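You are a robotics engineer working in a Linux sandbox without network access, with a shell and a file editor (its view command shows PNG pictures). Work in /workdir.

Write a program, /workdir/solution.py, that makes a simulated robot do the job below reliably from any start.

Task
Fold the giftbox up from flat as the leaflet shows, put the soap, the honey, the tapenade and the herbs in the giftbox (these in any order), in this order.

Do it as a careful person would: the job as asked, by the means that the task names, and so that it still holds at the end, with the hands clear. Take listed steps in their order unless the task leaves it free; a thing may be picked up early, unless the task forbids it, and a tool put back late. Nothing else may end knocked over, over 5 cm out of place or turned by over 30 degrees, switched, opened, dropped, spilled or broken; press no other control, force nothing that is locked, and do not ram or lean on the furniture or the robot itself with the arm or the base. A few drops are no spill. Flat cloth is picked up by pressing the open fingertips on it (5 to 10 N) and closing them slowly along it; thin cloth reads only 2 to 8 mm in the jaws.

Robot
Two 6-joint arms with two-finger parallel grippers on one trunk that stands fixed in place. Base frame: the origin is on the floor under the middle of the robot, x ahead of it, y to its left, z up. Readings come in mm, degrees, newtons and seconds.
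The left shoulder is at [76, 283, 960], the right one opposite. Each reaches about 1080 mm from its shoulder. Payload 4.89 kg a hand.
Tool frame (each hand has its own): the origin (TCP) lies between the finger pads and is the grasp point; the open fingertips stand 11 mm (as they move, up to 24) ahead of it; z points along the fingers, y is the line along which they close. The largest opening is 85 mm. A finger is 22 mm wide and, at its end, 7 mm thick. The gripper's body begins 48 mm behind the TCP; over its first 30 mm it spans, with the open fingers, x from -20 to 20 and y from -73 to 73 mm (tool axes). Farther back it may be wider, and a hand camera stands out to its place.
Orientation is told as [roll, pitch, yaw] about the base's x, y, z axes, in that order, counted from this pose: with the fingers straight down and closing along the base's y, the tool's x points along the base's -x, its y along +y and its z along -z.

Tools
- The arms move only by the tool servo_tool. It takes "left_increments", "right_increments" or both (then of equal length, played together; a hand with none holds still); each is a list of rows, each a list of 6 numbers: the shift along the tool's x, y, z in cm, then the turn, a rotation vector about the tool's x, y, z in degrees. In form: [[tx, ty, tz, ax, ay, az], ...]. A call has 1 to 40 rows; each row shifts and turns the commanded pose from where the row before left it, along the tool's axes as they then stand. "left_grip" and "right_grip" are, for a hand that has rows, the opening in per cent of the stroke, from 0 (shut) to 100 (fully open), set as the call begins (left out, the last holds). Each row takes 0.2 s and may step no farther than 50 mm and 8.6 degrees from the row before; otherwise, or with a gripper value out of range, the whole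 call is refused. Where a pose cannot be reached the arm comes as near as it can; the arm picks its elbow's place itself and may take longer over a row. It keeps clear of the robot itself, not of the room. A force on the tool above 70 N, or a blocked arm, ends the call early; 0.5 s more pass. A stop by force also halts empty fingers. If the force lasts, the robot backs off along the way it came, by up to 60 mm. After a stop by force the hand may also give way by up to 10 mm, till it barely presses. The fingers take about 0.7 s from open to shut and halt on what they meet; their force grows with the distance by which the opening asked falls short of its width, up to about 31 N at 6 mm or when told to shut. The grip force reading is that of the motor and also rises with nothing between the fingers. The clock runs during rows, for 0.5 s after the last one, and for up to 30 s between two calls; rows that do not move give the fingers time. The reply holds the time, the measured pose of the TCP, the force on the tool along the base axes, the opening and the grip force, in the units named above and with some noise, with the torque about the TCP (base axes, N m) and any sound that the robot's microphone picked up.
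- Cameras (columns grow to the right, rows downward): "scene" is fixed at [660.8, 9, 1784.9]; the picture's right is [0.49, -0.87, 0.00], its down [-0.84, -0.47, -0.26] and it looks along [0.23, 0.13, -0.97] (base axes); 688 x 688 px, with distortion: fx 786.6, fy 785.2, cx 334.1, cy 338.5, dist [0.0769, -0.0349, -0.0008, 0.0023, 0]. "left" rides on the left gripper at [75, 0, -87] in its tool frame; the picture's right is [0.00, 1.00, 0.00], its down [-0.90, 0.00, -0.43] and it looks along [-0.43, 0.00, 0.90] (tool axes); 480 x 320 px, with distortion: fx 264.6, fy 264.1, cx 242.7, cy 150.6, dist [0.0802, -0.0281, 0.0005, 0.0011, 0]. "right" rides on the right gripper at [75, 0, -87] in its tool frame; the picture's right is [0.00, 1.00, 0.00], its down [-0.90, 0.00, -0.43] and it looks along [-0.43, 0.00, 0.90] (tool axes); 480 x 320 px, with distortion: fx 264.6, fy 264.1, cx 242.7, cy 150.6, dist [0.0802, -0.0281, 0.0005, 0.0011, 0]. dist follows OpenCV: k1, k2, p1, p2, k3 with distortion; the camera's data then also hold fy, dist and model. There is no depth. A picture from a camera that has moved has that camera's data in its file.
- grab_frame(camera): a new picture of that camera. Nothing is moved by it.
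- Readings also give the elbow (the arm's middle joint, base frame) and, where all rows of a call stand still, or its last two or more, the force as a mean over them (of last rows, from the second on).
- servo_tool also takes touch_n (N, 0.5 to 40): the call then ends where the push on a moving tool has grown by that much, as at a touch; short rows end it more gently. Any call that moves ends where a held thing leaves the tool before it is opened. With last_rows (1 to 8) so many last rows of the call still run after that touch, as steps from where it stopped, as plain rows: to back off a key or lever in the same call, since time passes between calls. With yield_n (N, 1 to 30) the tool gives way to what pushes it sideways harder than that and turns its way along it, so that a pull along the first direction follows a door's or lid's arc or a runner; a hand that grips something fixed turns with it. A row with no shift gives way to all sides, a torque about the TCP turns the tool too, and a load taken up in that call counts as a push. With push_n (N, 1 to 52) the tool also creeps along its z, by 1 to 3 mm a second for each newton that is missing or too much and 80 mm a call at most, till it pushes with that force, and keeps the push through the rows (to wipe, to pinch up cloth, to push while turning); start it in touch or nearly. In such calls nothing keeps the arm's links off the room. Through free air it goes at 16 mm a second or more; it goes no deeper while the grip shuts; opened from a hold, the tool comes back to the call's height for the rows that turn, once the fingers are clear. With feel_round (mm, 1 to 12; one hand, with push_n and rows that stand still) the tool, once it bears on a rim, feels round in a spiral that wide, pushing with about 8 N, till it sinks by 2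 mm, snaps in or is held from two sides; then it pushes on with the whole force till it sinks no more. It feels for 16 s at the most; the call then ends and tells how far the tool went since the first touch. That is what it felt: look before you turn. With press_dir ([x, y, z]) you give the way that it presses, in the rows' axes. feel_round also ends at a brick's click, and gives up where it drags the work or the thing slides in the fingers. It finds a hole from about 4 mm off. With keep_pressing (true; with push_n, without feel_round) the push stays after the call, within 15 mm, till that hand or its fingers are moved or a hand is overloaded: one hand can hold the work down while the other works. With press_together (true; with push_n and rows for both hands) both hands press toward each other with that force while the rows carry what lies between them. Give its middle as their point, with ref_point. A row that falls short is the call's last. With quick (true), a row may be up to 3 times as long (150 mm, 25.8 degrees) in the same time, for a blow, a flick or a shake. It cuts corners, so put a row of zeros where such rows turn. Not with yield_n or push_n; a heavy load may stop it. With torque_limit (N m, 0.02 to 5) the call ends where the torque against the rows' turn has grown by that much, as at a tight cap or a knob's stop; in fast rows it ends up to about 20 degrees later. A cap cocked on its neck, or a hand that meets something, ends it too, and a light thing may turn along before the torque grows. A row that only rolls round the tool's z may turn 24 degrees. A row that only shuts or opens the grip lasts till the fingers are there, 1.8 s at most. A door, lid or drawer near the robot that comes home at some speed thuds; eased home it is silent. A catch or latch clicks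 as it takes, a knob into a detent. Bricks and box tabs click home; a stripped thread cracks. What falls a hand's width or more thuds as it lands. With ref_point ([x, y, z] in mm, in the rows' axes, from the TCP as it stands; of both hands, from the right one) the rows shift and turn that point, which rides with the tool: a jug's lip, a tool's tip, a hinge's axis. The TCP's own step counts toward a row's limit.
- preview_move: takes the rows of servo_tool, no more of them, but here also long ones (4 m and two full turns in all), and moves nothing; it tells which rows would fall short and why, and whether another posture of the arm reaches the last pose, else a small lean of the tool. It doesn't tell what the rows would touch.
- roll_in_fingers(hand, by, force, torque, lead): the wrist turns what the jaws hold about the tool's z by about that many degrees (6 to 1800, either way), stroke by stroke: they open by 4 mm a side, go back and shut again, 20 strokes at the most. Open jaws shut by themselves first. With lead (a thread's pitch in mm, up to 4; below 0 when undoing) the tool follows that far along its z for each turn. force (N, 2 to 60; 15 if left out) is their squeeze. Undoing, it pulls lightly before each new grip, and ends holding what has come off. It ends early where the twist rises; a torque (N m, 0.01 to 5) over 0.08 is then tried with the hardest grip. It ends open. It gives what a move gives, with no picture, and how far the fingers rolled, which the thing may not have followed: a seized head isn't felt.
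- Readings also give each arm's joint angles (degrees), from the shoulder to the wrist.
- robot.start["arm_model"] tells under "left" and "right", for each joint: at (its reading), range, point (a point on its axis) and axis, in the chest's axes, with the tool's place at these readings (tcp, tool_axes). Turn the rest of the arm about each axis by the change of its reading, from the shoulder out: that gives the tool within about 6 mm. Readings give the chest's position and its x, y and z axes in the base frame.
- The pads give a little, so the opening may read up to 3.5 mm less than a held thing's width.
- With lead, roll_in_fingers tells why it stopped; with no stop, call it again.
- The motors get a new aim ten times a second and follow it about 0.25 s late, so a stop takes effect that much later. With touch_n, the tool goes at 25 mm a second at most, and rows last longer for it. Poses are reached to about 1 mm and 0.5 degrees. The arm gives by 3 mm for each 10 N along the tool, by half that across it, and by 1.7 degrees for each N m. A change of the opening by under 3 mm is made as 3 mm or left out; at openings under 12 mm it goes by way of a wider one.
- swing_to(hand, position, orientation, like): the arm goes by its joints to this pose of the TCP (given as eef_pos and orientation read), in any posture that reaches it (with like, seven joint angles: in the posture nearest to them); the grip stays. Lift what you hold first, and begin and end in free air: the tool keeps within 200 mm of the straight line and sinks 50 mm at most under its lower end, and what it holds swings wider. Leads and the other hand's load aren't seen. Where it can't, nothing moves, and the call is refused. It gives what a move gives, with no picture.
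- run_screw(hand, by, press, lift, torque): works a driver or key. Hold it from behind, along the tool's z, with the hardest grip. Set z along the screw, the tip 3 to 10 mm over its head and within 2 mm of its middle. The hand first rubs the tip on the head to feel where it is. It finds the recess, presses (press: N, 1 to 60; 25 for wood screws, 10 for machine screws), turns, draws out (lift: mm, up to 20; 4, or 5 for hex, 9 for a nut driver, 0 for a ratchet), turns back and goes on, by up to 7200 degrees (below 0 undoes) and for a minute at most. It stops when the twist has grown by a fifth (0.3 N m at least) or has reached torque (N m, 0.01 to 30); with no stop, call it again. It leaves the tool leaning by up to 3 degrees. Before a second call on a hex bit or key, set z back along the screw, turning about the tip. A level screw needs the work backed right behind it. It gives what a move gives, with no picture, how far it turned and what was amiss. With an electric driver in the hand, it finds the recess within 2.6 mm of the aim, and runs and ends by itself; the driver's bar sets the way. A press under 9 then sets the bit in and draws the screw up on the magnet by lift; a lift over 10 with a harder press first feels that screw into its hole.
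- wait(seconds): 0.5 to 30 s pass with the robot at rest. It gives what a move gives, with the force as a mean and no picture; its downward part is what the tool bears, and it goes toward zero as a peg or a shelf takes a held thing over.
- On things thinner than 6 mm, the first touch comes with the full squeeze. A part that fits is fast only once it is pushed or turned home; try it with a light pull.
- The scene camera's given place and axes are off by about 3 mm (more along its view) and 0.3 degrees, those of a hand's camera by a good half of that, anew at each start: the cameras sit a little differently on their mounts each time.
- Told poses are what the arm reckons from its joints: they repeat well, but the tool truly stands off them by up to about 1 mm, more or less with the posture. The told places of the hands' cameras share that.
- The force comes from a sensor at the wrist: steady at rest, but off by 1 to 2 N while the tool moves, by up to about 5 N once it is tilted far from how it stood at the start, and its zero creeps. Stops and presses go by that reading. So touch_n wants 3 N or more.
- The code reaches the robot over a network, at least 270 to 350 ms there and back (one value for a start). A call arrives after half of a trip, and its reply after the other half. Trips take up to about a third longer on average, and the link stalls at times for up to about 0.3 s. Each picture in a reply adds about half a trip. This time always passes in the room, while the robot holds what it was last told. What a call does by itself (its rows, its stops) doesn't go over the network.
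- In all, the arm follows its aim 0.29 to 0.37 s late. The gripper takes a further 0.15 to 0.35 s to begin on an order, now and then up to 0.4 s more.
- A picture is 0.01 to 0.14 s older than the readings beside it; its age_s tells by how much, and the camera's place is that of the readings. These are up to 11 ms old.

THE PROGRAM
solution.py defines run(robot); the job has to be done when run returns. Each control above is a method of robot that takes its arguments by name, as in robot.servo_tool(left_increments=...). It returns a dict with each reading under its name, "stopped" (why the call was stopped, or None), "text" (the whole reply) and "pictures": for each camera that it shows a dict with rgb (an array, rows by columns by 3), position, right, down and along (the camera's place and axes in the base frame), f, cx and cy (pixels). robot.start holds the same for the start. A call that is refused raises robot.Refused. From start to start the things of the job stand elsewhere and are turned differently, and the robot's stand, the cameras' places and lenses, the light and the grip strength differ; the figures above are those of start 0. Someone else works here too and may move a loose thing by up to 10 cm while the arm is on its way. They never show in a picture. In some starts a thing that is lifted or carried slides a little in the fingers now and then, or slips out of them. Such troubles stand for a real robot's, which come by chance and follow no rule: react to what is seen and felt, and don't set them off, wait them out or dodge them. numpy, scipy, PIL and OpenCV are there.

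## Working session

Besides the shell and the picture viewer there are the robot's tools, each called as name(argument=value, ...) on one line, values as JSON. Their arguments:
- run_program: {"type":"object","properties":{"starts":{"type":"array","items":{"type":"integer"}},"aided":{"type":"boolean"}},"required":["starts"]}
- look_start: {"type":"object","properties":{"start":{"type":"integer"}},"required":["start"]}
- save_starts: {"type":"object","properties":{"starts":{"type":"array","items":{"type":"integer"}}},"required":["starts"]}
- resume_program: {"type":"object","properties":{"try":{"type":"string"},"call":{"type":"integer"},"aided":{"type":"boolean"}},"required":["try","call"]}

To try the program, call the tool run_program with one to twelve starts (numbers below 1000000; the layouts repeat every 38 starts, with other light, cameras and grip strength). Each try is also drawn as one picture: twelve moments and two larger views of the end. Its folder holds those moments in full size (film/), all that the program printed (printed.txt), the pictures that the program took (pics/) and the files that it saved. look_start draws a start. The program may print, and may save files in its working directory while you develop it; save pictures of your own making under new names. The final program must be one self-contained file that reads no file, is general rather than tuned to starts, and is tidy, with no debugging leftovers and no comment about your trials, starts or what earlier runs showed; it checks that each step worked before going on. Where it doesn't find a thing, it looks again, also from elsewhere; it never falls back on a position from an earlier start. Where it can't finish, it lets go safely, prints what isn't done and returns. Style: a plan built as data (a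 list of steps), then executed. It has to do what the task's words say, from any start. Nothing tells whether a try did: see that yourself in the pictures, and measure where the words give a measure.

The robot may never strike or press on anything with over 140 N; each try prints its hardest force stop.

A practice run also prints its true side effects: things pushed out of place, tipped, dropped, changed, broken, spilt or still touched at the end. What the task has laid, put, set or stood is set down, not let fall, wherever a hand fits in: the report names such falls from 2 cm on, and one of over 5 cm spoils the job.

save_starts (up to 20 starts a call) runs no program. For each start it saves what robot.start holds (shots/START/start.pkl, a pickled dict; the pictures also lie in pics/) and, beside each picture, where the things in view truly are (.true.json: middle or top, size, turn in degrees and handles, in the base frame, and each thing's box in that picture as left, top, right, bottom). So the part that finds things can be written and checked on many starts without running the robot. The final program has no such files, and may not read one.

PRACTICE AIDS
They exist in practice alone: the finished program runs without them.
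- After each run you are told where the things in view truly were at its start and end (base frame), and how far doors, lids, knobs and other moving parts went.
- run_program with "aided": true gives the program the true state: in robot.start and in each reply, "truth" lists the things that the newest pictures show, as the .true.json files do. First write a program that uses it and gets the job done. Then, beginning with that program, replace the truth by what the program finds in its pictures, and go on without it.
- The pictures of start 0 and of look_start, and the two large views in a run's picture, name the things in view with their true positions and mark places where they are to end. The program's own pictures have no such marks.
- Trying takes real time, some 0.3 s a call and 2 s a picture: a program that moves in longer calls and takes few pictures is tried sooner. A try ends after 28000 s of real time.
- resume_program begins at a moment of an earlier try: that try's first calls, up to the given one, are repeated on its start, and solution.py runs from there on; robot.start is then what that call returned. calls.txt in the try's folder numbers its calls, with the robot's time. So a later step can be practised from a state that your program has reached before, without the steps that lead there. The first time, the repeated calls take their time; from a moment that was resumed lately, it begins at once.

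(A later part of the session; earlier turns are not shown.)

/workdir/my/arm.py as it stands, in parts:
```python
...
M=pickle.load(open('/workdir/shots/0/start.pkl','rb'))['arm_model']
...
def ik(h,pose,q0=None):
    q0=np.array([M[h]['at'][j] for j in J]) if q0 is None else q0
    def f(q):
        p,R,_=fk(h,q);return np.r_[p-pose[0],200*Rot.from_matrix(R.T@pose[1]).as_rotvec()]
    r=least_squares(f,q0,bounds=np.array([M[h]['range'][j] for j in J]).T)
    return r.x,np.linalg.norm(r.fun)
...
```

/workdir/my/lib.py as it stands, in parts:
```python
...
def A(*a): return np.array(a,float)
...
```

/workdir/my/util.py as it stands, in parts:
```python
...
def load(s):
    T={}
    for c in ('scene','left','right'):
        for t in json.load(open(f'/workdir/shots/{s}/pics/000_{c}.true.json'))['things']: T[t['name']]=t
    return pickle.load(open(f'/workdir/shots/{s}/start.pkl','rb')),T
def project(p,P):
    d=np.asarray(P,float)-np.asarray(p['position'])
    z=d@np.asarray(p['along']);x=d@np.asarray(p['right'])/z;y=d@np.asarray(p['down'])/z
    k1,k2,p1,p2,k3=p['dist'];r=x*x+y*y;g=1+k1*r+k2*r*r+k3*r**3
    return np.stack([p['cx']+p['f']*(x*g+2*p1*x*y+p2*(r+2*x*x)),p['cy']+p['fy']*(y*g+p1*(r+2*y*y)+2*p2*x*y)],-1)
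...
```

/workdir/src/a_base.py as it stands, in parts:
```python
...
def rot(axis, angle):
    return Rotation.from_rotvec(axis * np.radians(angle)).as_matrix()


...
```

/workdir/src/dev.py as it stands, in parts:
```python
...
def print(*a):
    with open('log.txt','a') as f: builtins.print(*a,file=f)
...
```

```bash
cd /workdir && cat my/l.sh my/last.sh my/mont.py my/util.py; cat my/arm.py; ls my; cat shots/0/pics/*scene.true.json | head -c 3000
```

```text
# l.sh N [regex]: condensed logs of the last N runs
for d in $(ls -d /workdir/runs/* | tail -${1:-1}); do echo "== $(basename $d)"; grep -v '^ \.' $d/log.txt | grep -E "${2:-.}" | sed 's/  */ /g;s/\[ /[/g;s/ \]/]/g;s/^\(STEP [0-9]*\) .* call/\1 call/'; done
ls -d /workdir/runs/* | tail -1
import sys,cv2,numpy as np
out,cols,w=sys.argv[1],int(sys.argv[2]),int(sys.argv[3]);fs=sys.argv[4:]
ims=[]
for f in fs:
    im=cv2.imread(f);im=cv2.resize(im,(w,int(w*im.shape[0]/im.shape[1])),interpolation=cv2.INTER_AREA if w<im.shape[1] else cv2.INTER_CUBIC)
    cv2.putText(im,f.split('/')[-1][:-4],(3,14),0,.5,(255,255,255),1);ims.append(im)
rows=[]
for i in range(0,len(ims),cols):
    r=ims[i:i+cols];H=max(x.shape[0] for x in r)
    r=[np.pad(x,((0,H-x.shape[0]),(0,0),(0,0))) for x in r]+[np.zeros((H,w,3),np.uint8)]*(cols-len(r))
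    rows.append(np.hstack(r))
cv2.imwrite(out,np.vstack(rows))
import cv2,numpy as np,json,pickle
def load(s):
    T={}
    for c in ('scene','left','right'):
        for t in json.load(open(f'/workdir/shots/{s}/pics/000_{c}.true.json'))['things']: T[t['name']]=t
    return pickle.load(open(f'/workdir/shots/{s}/start.pkl','rb')),T
def project(p,P):
    d=np.asarray(P,float)-np.asarray(p['position'])
    z=d@np.asarray(p['along']);x=d@np.asarray(p['right'])/z;y=d@np.asarray(p['down'])/z
    k1,k2,p1,p2,k3=p['dist'];r=x*x+y*y;g=1+k1*r+k2*r*r+k3*r**3
    return np.stack([p['cx']+p['f']*(x*g+2*p1*x*y+p2*(r+2*x*x)),p['cy']+p['fy']*(y*g+p1*(r+2*y*y)+2*p2*x*y)],-1)
def rect(p,c,yaw,hu,hv,res,z):
    u,v=np.meshgrid(np.arange(-hu,hu+1e-6,res),np.arange(hv,-hv-1e-6,-res))
    a=np.radians(yaw)
    P=np.stack([c[0]+u*np.cos(a)-v*np.sin(a),c[1]+u*np.sin(a)+v*np.cos(a),u*0+z],-1)
    q=project(p,P).astype(np.float32)
    return cv2.remap(np.ascontiguousarray(p['rgb']),q[...,0],q[...,1],cv2.INTER_CUBIC)
def loadpic(path):
    p=json.load(open(path.replace('.png','.json')));p['rgb']=cv2.imread(path)[...,::-1].copy()
    for k in ('position','right','down','along','dist'): p[k]=np.array(p[k],float)
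    return p
from lib import *
import pickle
from scipy.optimize import least_squares
M=pickle.load(open('/workdir/shots/0/start.pkl','rb'))['arm_model']
J=[0,1,3,4,5,6]
def fk(h,q):
    m=M[h];R=np.eye(3);t=np.zeros(3);pts=[]
    for j,a in zip(J,q):
        p=A(*m['point'][j]);pts.append(R@p+t+960*Z)
        r=rot(m['axis'][j],a-m['at'][j]);t=t+R@(p-r@p);R=R@r
    return R@A(*m['tcp'])+t+960*Z,R@np.array(m['tool_axes']).T,pts
def ik(h,pose,q0=None):
    q0=np.array([M[h]['at'][j] for j in J]) if q0 is None else q0
    def f(q):
        p,R,_=fk(h,q);return np.r_[p-pose[0],200*Rot.from_matrix(R.T@pose[1]).as_rotvec()]
    r=least_squares(f,q0,bounds=np.array([M[h]['range'][j] for j in J]).T)
    return r.x,np.linalg.norm(r.fun)
def segs(h,pose):
    q,e=ik(h,pose);p,R,P=fk(h,q)
    return {'fore':(P[2],P[3]),'w1':(P[3],P[4]),'w2':(P[4],P[5]),'w3':(P[5],p-142*R[:,2]),'hand':(p-142*R[:,2],p-60*R[:,2]),'cam':(p+R@A(75,0,-87),)*2},q,e
def clear(L,Rr,n=4):
    a,qa,ea=segs('left',L);b,qb,eb=segs('right',Rr);out=[];t=np.linspace(0,1,25)[:,None]
    for i,(p,q) in a.items():
        for j,(r,s) in b.items():
            out.append((round(np.linalg.norm((p+t*(q-p))[:,None]-(r+t*(s-r))[None],axis=2).min()),i+'-'+j))
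    return ' '.join('%s:%d'%(n_,d) for d,n_ in sorted(out)[:n])+' | qL%s qR%s err %.0f %.0f'%(qa.round().astype(int),qb.round().astype(int),ea,eb)
if __name__=='__main__':
    RL=rot(X,-40);RR=rot(Y,-35)@rot(Z,90)
    for o,yaw in (((718,114),-2),((668,18),-3),((714,52),1),((727,91),-3)):
        B=Frame(A(*o,765),yaw)
        print(clear(B.at((20,20,0),RL,(0,7,24)),B.at((-97,0,-22),RR,(0,-7,24))))
        print(clear(B.at((20,20,0),RL,(0,7,24)),B.at((-35,0,15),RR,(0,-7,24))))
    B=Frame(A(806,87,765),-6)
    print(clear(B.at((40,20,0),RL,(0,7,24)),B.at((-39,0,23),tip=(-11,0,24))))
all.jpg
arm.py
avg.npy
avg.png
e1.py
e2.py
e3.py
e4.py
e5.py
e6.py
e7.py
l.sh
last.sh
leaf.png
lib.py
log.sh
m1.py
m2.py
mont.py
mont0.jpg
mont1.jpg
mont2.jpg
mont3.jpg
t.py
util.py
v.jpg
vis0.py
{"time_s": 0.0, "things": [{"name": "giftbox", "centre": [806.0, 87.0, 766.0], "size": [181.0, 122.0, 2.0], "yaw": -96.0, "tilt": 0, "foot_top_z": [765.0, 767.0], "box": [251, 343, 420, 501]}, {"name": "soap", "centre": [1000.0, 225.0, 786.0], "size": [65.0, 40.0, 26.0], "yaw": -74.0, "tilt": 0, "foot_top_z": [773.0, 799.0], "box": [290, 223, 343, 264]}, {"name": "giftbox inside", "top": [810.0, 87.0, 767.0], "size": [142.0, 96.0], "yaw": -96.0}, {"name": "honey", "centre": [997.0, 335.0, 796.0], "size": [44.0, 44.0, 46.0], "yaw": -89.0, "tilt": 0, "foot_top_z": [773.0, 819.0], "box": [227, 183, 263, 226]}, {"name": "tapenade", "centre": [986.0, -142.0, 796.0], "size": [44.0, 44.0, 46.0], "yaw": -91.0, "tilt": 0, "foot_top_z": [773.0, 819.0], "box": [541, 361, 586, 402]}, {"name": "herbs", "centre": [988.0, -32.0, 798.0], "size": [39.0, 39.0, 50.0], "yaw": -91.0, "tilt": 0, "foot_top_z": [773.0, 823.0], "box": [468, 319, 505, 357]}, {"name": "giftbox left front ear", "centre": [737.0, 210.0, 766.0],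 "handles": [[743.0, 232.0, 766.0]], "moves": "turns", "axis": [0.99, -0.11, 0.0], "pivot": [732.0, 184.0, 766.0], "now": 0.0, "shut_open": [90.0, 0.0], "box": [205, 396, 251, 445]}, {"name": "giftbox left inner wall", "centre": [823.0, 248.0, 766.0], "handles": [[824.0, 261.0, 766.0]], "moves": "turns", "axis": [0.99, -0.11, 0.0], "pivot": [821.0, 226.0, 766.0], "now": 0.0, "shut_open": [90.0, 0.0], "box": [197, 308, 276, 394]}, {"name": "giftbox left wall top", "centre": [820.0, 224.0, 766.0], "moves": "turns", "axis": [0.99, -0.11, 0.0], "pivot": [820.0, 221.0, 766.0], "now": 0.0, "shut_open": [90.0, 0.0], "box": [222, 324, 278, 396]}, {"name": "giftbox left outer wall", "centre": [818.0, 200.0, 766.0], "moves": "turns", "axis": [0.99, -0.11, 0.0], "pivot": [816.0, 178.0, 766.0], "now": 0.0, "shut_open": [90.0, 0.0], "box": [223, 324, 306, 417]}, {"name": "giftbox right front ear", "centre": [713.0, -18.0, 766.0], "handles": [[714.0, -41.0, 766.0]], "moves": "turns", "axis": [-0.99, 0.11, 0.0], "pivot": [714.0, 8.0, 766.0], "now": 0.0, "shut_open": [90.0, 0.0], "box": [346, 501, 400, 544]}, {"name": "giftbox front wall", "centre": [723.0, 96.0, 766.0], "moves": "turns", "axis": [0.11, 0.99, 0.0], "pivot": [745.0, 94.0, 766.0], "now": 0.0, "shut_open": [90.0, 0.0], "box": [231, 418, 364, 529]}, {"name": "giftbox right inner wall", "centre": [789.0, -73.0, 766.0], "handles": [[788.0, -87.0, 766.0]], "moves": "turns", "axis": [-0.99, 0.11, 0.0], "pivot": [791.0, -51.0, 766.0], "now": 0.0, "shut_open": [90.0, 0.0], "box": [399, 445, 479, 541]}, {"name": "giftbox right wall top", "centre": [792.0, -49.0, 766.0], "moves": "turns", "axis": [-0.99, 0.11, 0.0], "pivot": [792.0, -47.0, 766.0], "now": 0.0, "shut_open": [90.0, 0.0], "box": [396, 443, 451, 522]}, {"name": "giftbox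 left back ear", "centre": [899.0, 193.0, 766.0], "handles": [[898.0, 216.0, 766.0]], "moves": "turns", "axis": [0.99, -0.11, 0.0], "pivot": [898.0, 166.0, 766.0], "now": 0.0, "shut_ope
```

```bash
cd /workdir && awk '/STEP 0/,/STEP 2/' runs/025_start11/log.txt; awk '/STEP 0/,/STEP 2/' runs/025_start1/log.txt | grep -v 'w 8[45]'; awk '/STEP 0/,/STEP 2/' runs/024_start1/log.txt | grep -v 'w 8[45]'; sed -n '/^def drag_flat/,/^def lead/p' runs/024_start1/solution.py
```

```text
STEP 0 find the flat giftbox and the table's edge call 0 t 0
 .1 r [ 580.2 -300.  1000.1] F [ 0.4 -0.2  0.4] w 85.2 oF 0.4 
 .2 l [ 618.3  -11.2 1031.6] F [ 0.  -0.4  0.2] w 85.2 oF 0.1 
 .4 l [ 711.7  139.8 1043.7] F [-0.4  0.2 -0.3] w 85.2 oF 0.3 
  SURVEYl q1.00 [697.1  67.4 765.3] -14.3  ERR [0.1 2.4 0.3] 0.7 
 .6 l [ 615.5   50.1 1023.9] F [-0.3  0.5 -0.3] w 85.2 oF -0.4 
 .8 l [649.1  48.6 963.4] F [-0.6  0.1 -0.4] w 85.2 oF 0.2 
  BENCH [631.7  48.6 765.3] -1.0599999999999914
STEP 1 slide the giftbox to the edge call 9 t 12.4
 .10 l [697.2  67.6 819.2] F [0.  0.3 0.2] w 80.4 oF -0.5 
 .11 l [697.3  67.7 788.4] F [0.  0.  0.2] w 80.4 oF 0.0 
 .12 l [697.2  67.6 779.5] F [-0.1  0.   1. ] w 80.4 oF 0.0 touch
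 .13 l [696.5  67.8 779.5] F [-3.3  1.4 12.2] w 80.0 oF -0.1 
 .14 l [681.2  75.3 780.7] F [-0.6 -0.5  1.7] w 77.6 oF -0.3 stopped in row 4 (left hand): the held thing left the tool
 .15 l [681.   75.5 900. ] F [0.  0.2 0.1] w 80.8 oF -0.5 
 .16 l [ 557.5  -26.5 1027.6] F [ 0.1 -0.4  0.2] w 85.2 oF -0.1 
 .18 l [ 651.6  123.6 1036.7] F [-0.4 -0.4 -0.5] w 85.2 oF -0.2 
 .20 l [ 604.7    0.3 1027.1] F [-0.3  0.1  0.1] w 85.2 oF -0.3 
 .22 l [ 698.8  150.6 1036.4] F [-0.4  0.4 -0.1] w 85.2 oF -0.2 
  SURVEYl q1.00 [679.6  74.7 764.6] -10.9  ERR [ 0.6  1.7 -0.4] 0.1 
 .24 l [679.9  74.8 816.9] F [-0.3 -0.3  0.4] w 80.4 oF -0.4 
 .25 l [679.8  74.5 787.3] F [0.  0.3 0.4] w 80.4 oF -0.4 
 .26 l [679.6  74.6 779.6] F [ 0.2 -0.1  1.6] w 80.4 oF -0.5 touch
 .27 l [679.6  74.9 778.5] F [ 0.7 -0.7  7.6] w 81.6 oF -0.4 
 .28 l [630.9  48.  778.7] F [1.9 1.9 7.3] w 81.6 oF -0.2 
 .29 l [629.3  47.1 876.1] F [-0.2  0.4 -0.3] w 80.0 oF -0.1 stopped in row 3 (left hand): the held thing left the tool
 .30 l [ 556.4  -25.8 1027.2] F [ 0.3 -0.3 -0.7] w 85.2 oF -0.1 
 .32 l [ 651.7  124.2 1036.6] F [-0.6  0.  -0.3] w 85.2 oF 0.3 
  SURVEYl q1.00 [632.6  54.3 763.6] -1.4  ERR [ 0.6  2.3 -1.4] 0.6 
STEP 2 calibrate the left camera call 33 t 54.9
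STEP 0 find the flat giftbox and the table's edge call 0 t 0
  SURVEYl q1.00 [786.9 230.6 764. ] 32.4  ERR [ 0.9  1.6 -1. ] 0.4 
  BENCH [678.8  49.5 764. ] -0.9999999999999913
STEP 1 slide the giftbox to the edge call 9 t 13.0
 .10 l [786.2 231.  817.2] F [ 0.5 -0.6  0.7] w 80.4 oF -0.1 
 .11 l [785.7 231.1 787.3] F [ 0.1 -0.2  0.5] w 80.4 oF 0.2 
 .12 l [786.2 230.7 779.5] F [0.4 0.1 1.4] w 80.4 oF 0.0 touch
 .13 l [786.2 230.8 778.9] F [-1.4 -0.1  7.4] w 81.6 oF -0.2 
 .14 l [673.8  42.2 778.8] F [1.1 3.3 7.7] w 81.6 oF -0.3 
 .15 l [673.2  40.5 876.3] F [-0.1  0.4 -0.1] w 79.2 oF 0.5 stopped in row 3 (left hand): the held thing left the tool
  SURVEYl q1.00 [705.4  93.9 764. ] 14.8  ERR [ 0.4  1.9 -1. ] -0.2 
 .24 l [705.2  93.8 818.1] F [ 0.3 -0.5  0.5] w 80.4 oF 0.0 
 .25 l [704.9  93.9 788. ] F [-0.1 -0.8  0.4] w 80.1 oF 0.2 
 .26 l [704.7  94.  779.5] F [-0.4 -0.3  2.2] w 80.4 oF 0.1 touch
 .27 l [704.9  93.7 778.9] F [ 1.3 -0.1  7.7] w 81.6 oF -0.3 
 .28 l [677.6  48.1 779. ] F [1.2 3.1 8. ] w 81.3 oF -0.2 
 .29 l [677.1  47.1 866.1] F [ 0.8 -0.9  0.9] w 79.2 oF -0.5 stopped in row 3 (left hand): the held thing left the tool
  SURVEYl q1.00 [682.9  57.6 764. ] 6.6  ERR [-0.1  1.6 -1. ] 0.6 
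 .34 l [682.6  57.9 817.5] F [ 0.6 -0.4  1.3] w 80.4 oF -0.2 
 .35 l [682.8  57.8 787.2] F [-0.2  0.2  0.6] w 80.4 oF -0.8 
 .36 l [682.7  57.8 779.4] F [ 0.3 -0.2  1.8] w 80.4 oF -0.5 touch
 .37 l [682.5  57.9 779. ] F [1.1 0.3 7.7] w 81.6 oF -0.7 
 .38 l [678.7  49.8 778.6] F [-1.5  3.1  9.4] w 81.6 oF -0.5 
 .39 l [678.7  49.4 876.2] F [-0.7  0.2  0.2] w 79.6 oF -0.8 stopped in row 3 (left hand): the held thing left the tool
  SURVEYl q1.00 [679.6  52.3 764.1] 2.4  ERR [ 0.6  2.3 -0.9] 0.4 
STEP 2 calibrate the left camera call 43 t 74.6
STEP 0 find the flat giftbox and the table's edge call 0 t 0
  SURVEYl q1.00 [787.1 230.2 764.3] 32.4  ERR [ 1.1  1.2 -0.7] 0.4 
STEP 1 slide the giftbox to the edge call 9 t 13.3
 .10 l [786.9 230.4 843.1] F [ 0.5 -0.1  0.5] w 60.4 oF 0.3 
 .11 l [786.6 230.1 792.1] F [ 0.3 -0.7  0.7] w 60.4 oF 0.3 
 .12 l [786.7 230.1 785.6] F [ 0.3 -0.7  1.2] w 60.4 oF 0.2 touch
 .13 l [786.5 230.3 785.3] F [1.7 0.  7.5] w 61.2 oF 0.2 
 .14 l [672.3  39.1 785. ] F [1.1 2.  8.6] w 61.2 oF 0.2 
 .15 l [671.   37.8 901.5] F [ 0.3 -0.3  0.2] w 60.0 oF 0.4 
  SURVEYl q1.00 [685.4  71.8 764.9] 8.2  ERR [-0.6  1.8 -0.1] 0.2 
 .20 l [684.2  71.6 843.4] F [-0.2 -0.4  1.1] w 60.0 oF -0.3 
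 .21 l [684.3  71.5 793.1] F [-0.2 -0.4  0.7] w 60.0 oF -0.4 
 .22 l [684.4  71.4 785.7] F [-0.2  0.4  1.3] w 60.0 oF -0.4 touch
 .23 l [684.4  71.2 785.3] F [-2.4  0.8  8.3] w 60.9 oF -0.4 
 .24 l [678.1  48.2 785. ] F [0.5 2.9 6.4] w 60.9 oF -0.3 
 .25 l [677.3  47.8 901.6] F [-0.1 -0.8  0.3] w 60.0 oF 0.4 
  SURVEYl q1.00 [681.7  54.8 764.9] 4.8  ERR [-0.3  1.8 -0.1] -0.2 
 .30 l [680.3  54.7 843.9] F [0.7 0.  0.6] w 60.0 oF -0.5 
 .31 l [680.2  54.7 792.9] F [ 0.4 -0.6  0.4] w 60.0 oF -0.6 
 .32 l [680.4  54.6 785.7] F [-0.3 -0.6  1.8] w 60.0 oF -0.2 touch
 .33 l [680.4  54.6 785.4] F [0.9 0.  8.1] w 60.9 oF -0.8 
 .34 l [678.1  49.6 785.1] F [0.5 1.9 8.2] w 61.5 oF -0.8 
 .35 l [677.   48.7 882.9] F [0.  0.4 0.1] w 60.0 oF -1.0 stopped in row 3 (left hand): the held thing left the tool
  SURVEYl q1.00 [680.4  52.6 765. ] 4.2  ERR [-0.6  1.6  0. ] 0.2 
 .40 l [679.8  52.3 843.4] F [0.1 0.  0.2] w 60.0 oF -0.8 
 .41 l [680.3  52.3 793.1] F [-0.4  0.1  0.4] w 60.0 oF -1.0 
 .42 l [680.5  52.  785.6] F [-0.7  0.8  2.3] w 60.0 oF -1.1 touch
 .43 l [680.5  51.9 785.3] F [0.8 0.6 8. ] w 60.9 oF -0.7 
 .44 l [679.4  49.1 785.1] F [1.  2.  7.6] w 61.2 oF -0.5 
 .45 l [678.2  48.3 901.4] F [ 0.  -0.8 -0.2] w 60.0 oF -0.7 
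  SURVEYl q1.00 [680.3  51.8 764.9] 4.1  ERR [-0.7  1.8 -0.1] 0.1 
  TROUBLE Trouble('the giftbox does not slide to its place')
```

```bash
cd /workdir/my && cat > g1.py <<'E'
from util import *
rows=[]
for name in ('soap','honey','tapenade','herbs'):
    ims=[]
    for s in range(40):
        for c in ('left','right'):
            for t in json.load(open(f'/workdir/shots/{s}/pics/000_{c}.true.json'))['things']:
                if t['name']==name and 'box' in t:
                    l,tp,r,b=t['box'];im=cv2.imread(f'/workdir/shots/{s}/pics/000_{c}.png')
                    cx,cy=(l+r)//2,(tp+b)//2
                    if 35<cx<445 and 35<cy<285: ims.append(cv2.resize(im[cy-32:cy+32,cx-32:cx+32],(96,96),interpolation=cv2.INTER_CUBIC))
    print(name,len(ims))
    ims=(ims+[ims[0]*0]*30)[:28]
    rows+= [np.hstack(ims[:14]),np.hstack(ims[14:])]
cv2.imwrite('v.jpg',np.vstack(rows))
E
python3 g1.py
```

```text
soap 24
honey 18
tapenade 14
herbs 15
```

View /workdir/my/v.jpg

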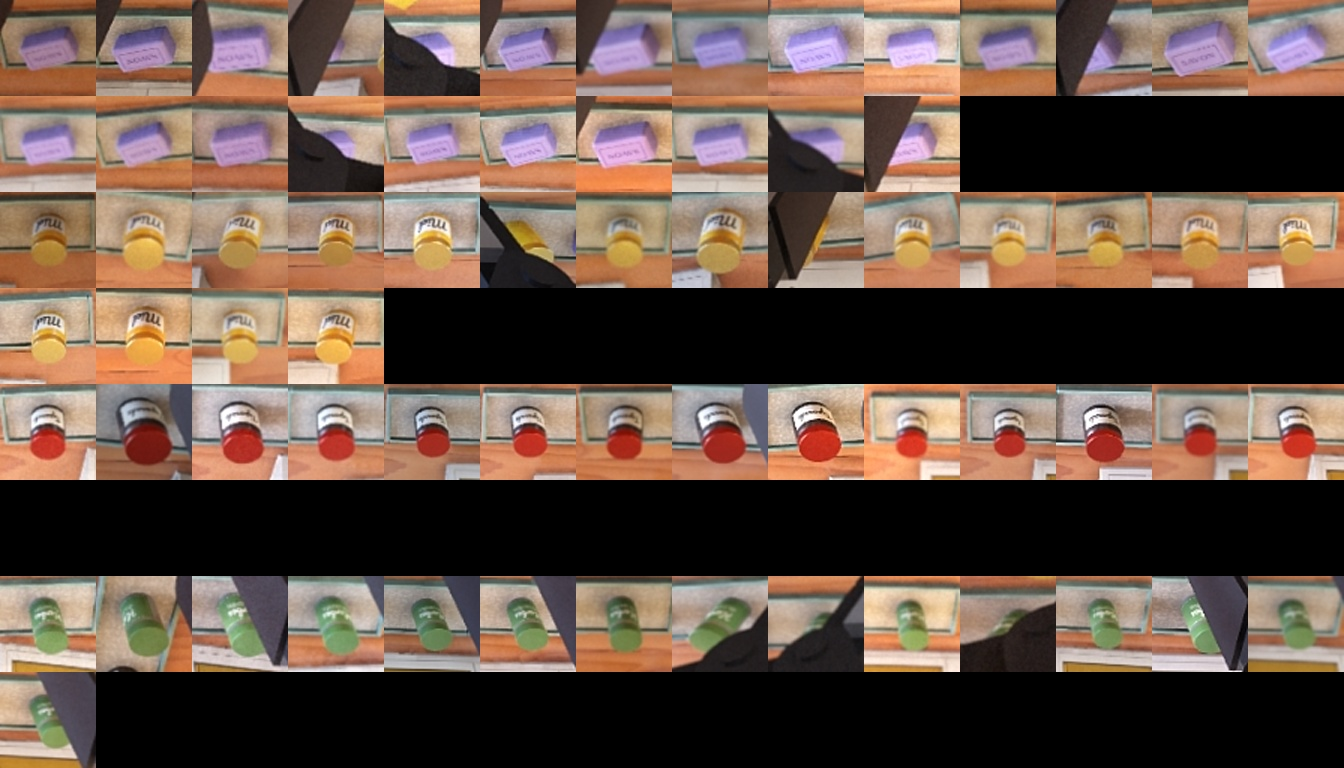

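```bash
cd /workdir/my && cat > g2.py <<'E'
from arm import *
np.set_printoptions(precision=0,suppress=True,linewidth=200)
for h in M: print(h,M[h]['range'],M[h]['at'])
print(np.array(M['left']['point']),np.array(M['left']['axis']).round(2).tolist(),M['left']['tcp'])
FD=np.diag([-1.,1,-1])
for h,pts in (('left',[(900,200),(950,82),(1001,380),(1001,82),(1050,82),(1100,200)]),('right',[(1031,-81),(1017,25),(1031,-247),(1080,-100)])):
  for p in pts:
    out=[]
    for z in (790,900):
      for t in range(0,80,3):
        q,e=ik(h,(A(*p,z),rot(Y,-t)@FD))
        if e<0.5 and q[2]>18: out.append((t,q.round().astype(int).tolist()));break
    print(h,p,out)
E
python3 g2.py
```

```text
(no output)
```

```bash
cd /workdir/my && ls -la g2.py; python3 g2.py; echo rc $?
```

```text
-rw-r--r-- 1 agent agent 616 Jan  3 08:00 g2.py
rc 0
```

```bash
cd /workdir/my && grep -n "print" lib.py | head -3; cat log.txt | tail -20; rm log.txt
```

```text
3:np.set_printoptions(precision=1,suppress=True,linewidth=200)
5:def print(*a):
6:    with open('log.txt','a') as f: builtins.print(*a,file=f)
right (1080, -100) []
left [[-170.0, 170.0], [-95.0, 112.0], [0.0, 0.0], [2.0, 164.0], [-66.0, 273.0], [-170.0, 170.0], [-175.0, 175.0]] [-6.47, 14.24, 0.0, 83.38, 97.71, 89.99, -6.53]
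right [[-170.0, 170.0], [-95.0, 112.0], [0.0, 0.0], [2.0, 164.0], [-66.0, 273.0], [-170.0, 170.0], [-175.0, 175.0]] [13.63, 4.66, 0.0, 94.48, 99.11, 89.97, 13.63]
[[ 60. 420.   0.]
 [ 76. 283.   0.]
 [ 76. 283.   0.]
 [165. 425. 412.]
 [551. 469. 360.]
 [565. 342. 360.]
 [665. 354. 260.]] [[0.0, 0.0, -1.0], [-0.11, 0.99, 0.0], [0.0, 0.0, 0.0], [-0.11, 0.99, 0.0], [0.11, -0.99, 0.0], [0.99, 0.11, 0.0], [-0.0, 0.0, 1.0]] [664.8, 353.7, 118.1]
left (900, 200) [(0, [6, 64, 43, 107, 90, 6]), (0, [6, 60, 35, 95, 90, 6])]
left (950, 82) [(12, [13, 75, 24, 111, 93, 13]), (15, [14, 68, 23, 106, 93, 13])]
left (1001, 380) [(9, [-6, 74, 25, 108, 89, -6]), (12, [-6, 67, 24, 103, 89, -6])]
left (1001, 82) [(24, [13, 80, 19, 122, 95, 12]), (27, [14, 73, 19, 119, 96, 12])]
left (1050, 82) [(48, [14, 86, 21, 154, 100, 9]), (45, [14, 78, 20, 141, 100, 10])]
left (1100, 200) [(51, [6, 80, 18, 149, 94, 4])]
right (1031, -81) [(36, [14, 83, 20, 138, 98, 11]), (39, [14, 74, 23, 136, 99, 11])]
right (1017, 25) [(63, [22, 84, 18, 163, 110, 10])]
right (1031, -247) [(21, [3, 77, 25, 122, 91, 2]), (24, [3, 69, 25, 118, 91, 2])]
right (1080, -100) []
```

```bash
cd /workdir/my && cat > g3.py <<'E'
from util import *
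np.set_printoptions(precision=2,suppress=True,linewidth=200)
D={}
for s in range(40):
    st,T=load(s)
    for c,p in st['pictures'].items():
        L=np.log(cv2.GaussianBlur(p['rgb'].astype(np.float32),(0,0),1)+10)
        pts={n:np.r_[T[n]['centre'][:2],T[n]['foot_top_z'][1]] for n in ('soap','honey','tapenade','herbs','giftbox') if n in T}
        if 'soap' in T and 'honey' in T:
            m=(pts['soap']+pts['honey'])/2;pts['tray']=np.r_[m[:2],773];pts['table']=np.r_[m[0]-80,-250,765]
        for n,P in pts.items():
            u,v=project(p,P).round().astype(int)
            if 0<=u<L.shape[1] and 0<=v<L.shape[0]:
                r,g,b=L[v,u]
                if max(r,g,b)>4.6: D.setdefault((n,c=='scene'),[]).append((r-g,g-b,g))
for k in sorted(D):
    a=np.array(D[k]);print(k,len(a),'R-G',np.percentile(a[:,0],[0,10,50,90,100]),'G-B',np.percentile(a[:,1],[0,10,50,90,100]),'G',np.percentile(a[:,2],[10,90]))
E
python3 g3.py; python3 mont.py v.jpg 3 460 ../shots/{2,5,29}/pics/000_scene.png ../shots/{2,5}/pics/000_left.png ../shots/5/pics/000_right.png
```

```text
('giftbox', False) 60 R-G [0.06 0.1  0.14 0.22 0.3 ] G-B [-0.15  0.08  0.89  1.11  1.2 ] G [4.56 5.44]
('giftbox', True) 40 R-G [0.11 0.14 0.17 0.23 0.27] G-B [0.83 0.9  1.01 1.18 1.21] G [5.12 5.36]
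('herbs', False) 30 R-G [-0.25 -0.21 -0.17 -0.11  0.15] G-B [0.05 0.39 0.46 0.57 0.59] G [4.93 5.17]
('herbs', True) 40 R-G [-0.27 -0.24 -0.18 -0.11 -0.08] G-B [0.36 0.4  0.47 0.57 0.63] G [4.78 5.04]
('honey', False) 33 R-G [0.14 0.16 0.21 0.29 0.34] G-B [0.41 0.53 0.63 0.76 0.85] G [4.97 5.3 ]
('honey', True) 40 R-G [0.   0.03 0.14 0.24 0.27] G-B [0.22 0.35 0.63 0.84 0.88] G [5.17 5.55]
('soap', False) 36 R-G [0.1  0.13 0.16 0.22 0.27] G-B [-0.37 -0.33 -0.26 -0.2  -0.11] G [5.03 5.26]
('soap', True) 40 R-G [0.11 0.14 0.19 0.25 0.26] G-B [-0.41 -0.37 -0.29 -0.23 -0.19] G [4.92 5.18]
('table', False) 41 R-G [-0.16  0.27  0.36  0.4   0.49] G-B [0.14 0.24 0.31 0.4  0.49] G [4.91 5.21]
('table', True) 38 R-G [0.16 0.31 0.37 0.44 0.51] G-B [0.1  0.17 0.26 0.36 0.39] G [4.84 5.15]
('tapenade', False) 29 R-G [1.08 1.12 1.21 1.26 1.31] G-B [0.13 0.19 0.26 0.37 0.37] G [3.9  4.19]
('tapenade', True) 40 R-G [1.14 1.2  1.28 1.36 1.44] G-B [0.04 0.15 0.23 0.36 0.4 ] G [3.71 4.05]
('tray', False) 44 R-G [0.06 0.09 0.14 0.2  0.26] G-B [0.04 0.09 0.16 0.27 0.35] G [5.  5.3]
('tray', True) 40 R-G [0.1  0.13 0.17 0.22 0.25] G-B [0.09 0.14 0.21 0.31 0.35] G [4.88 5.19]
```

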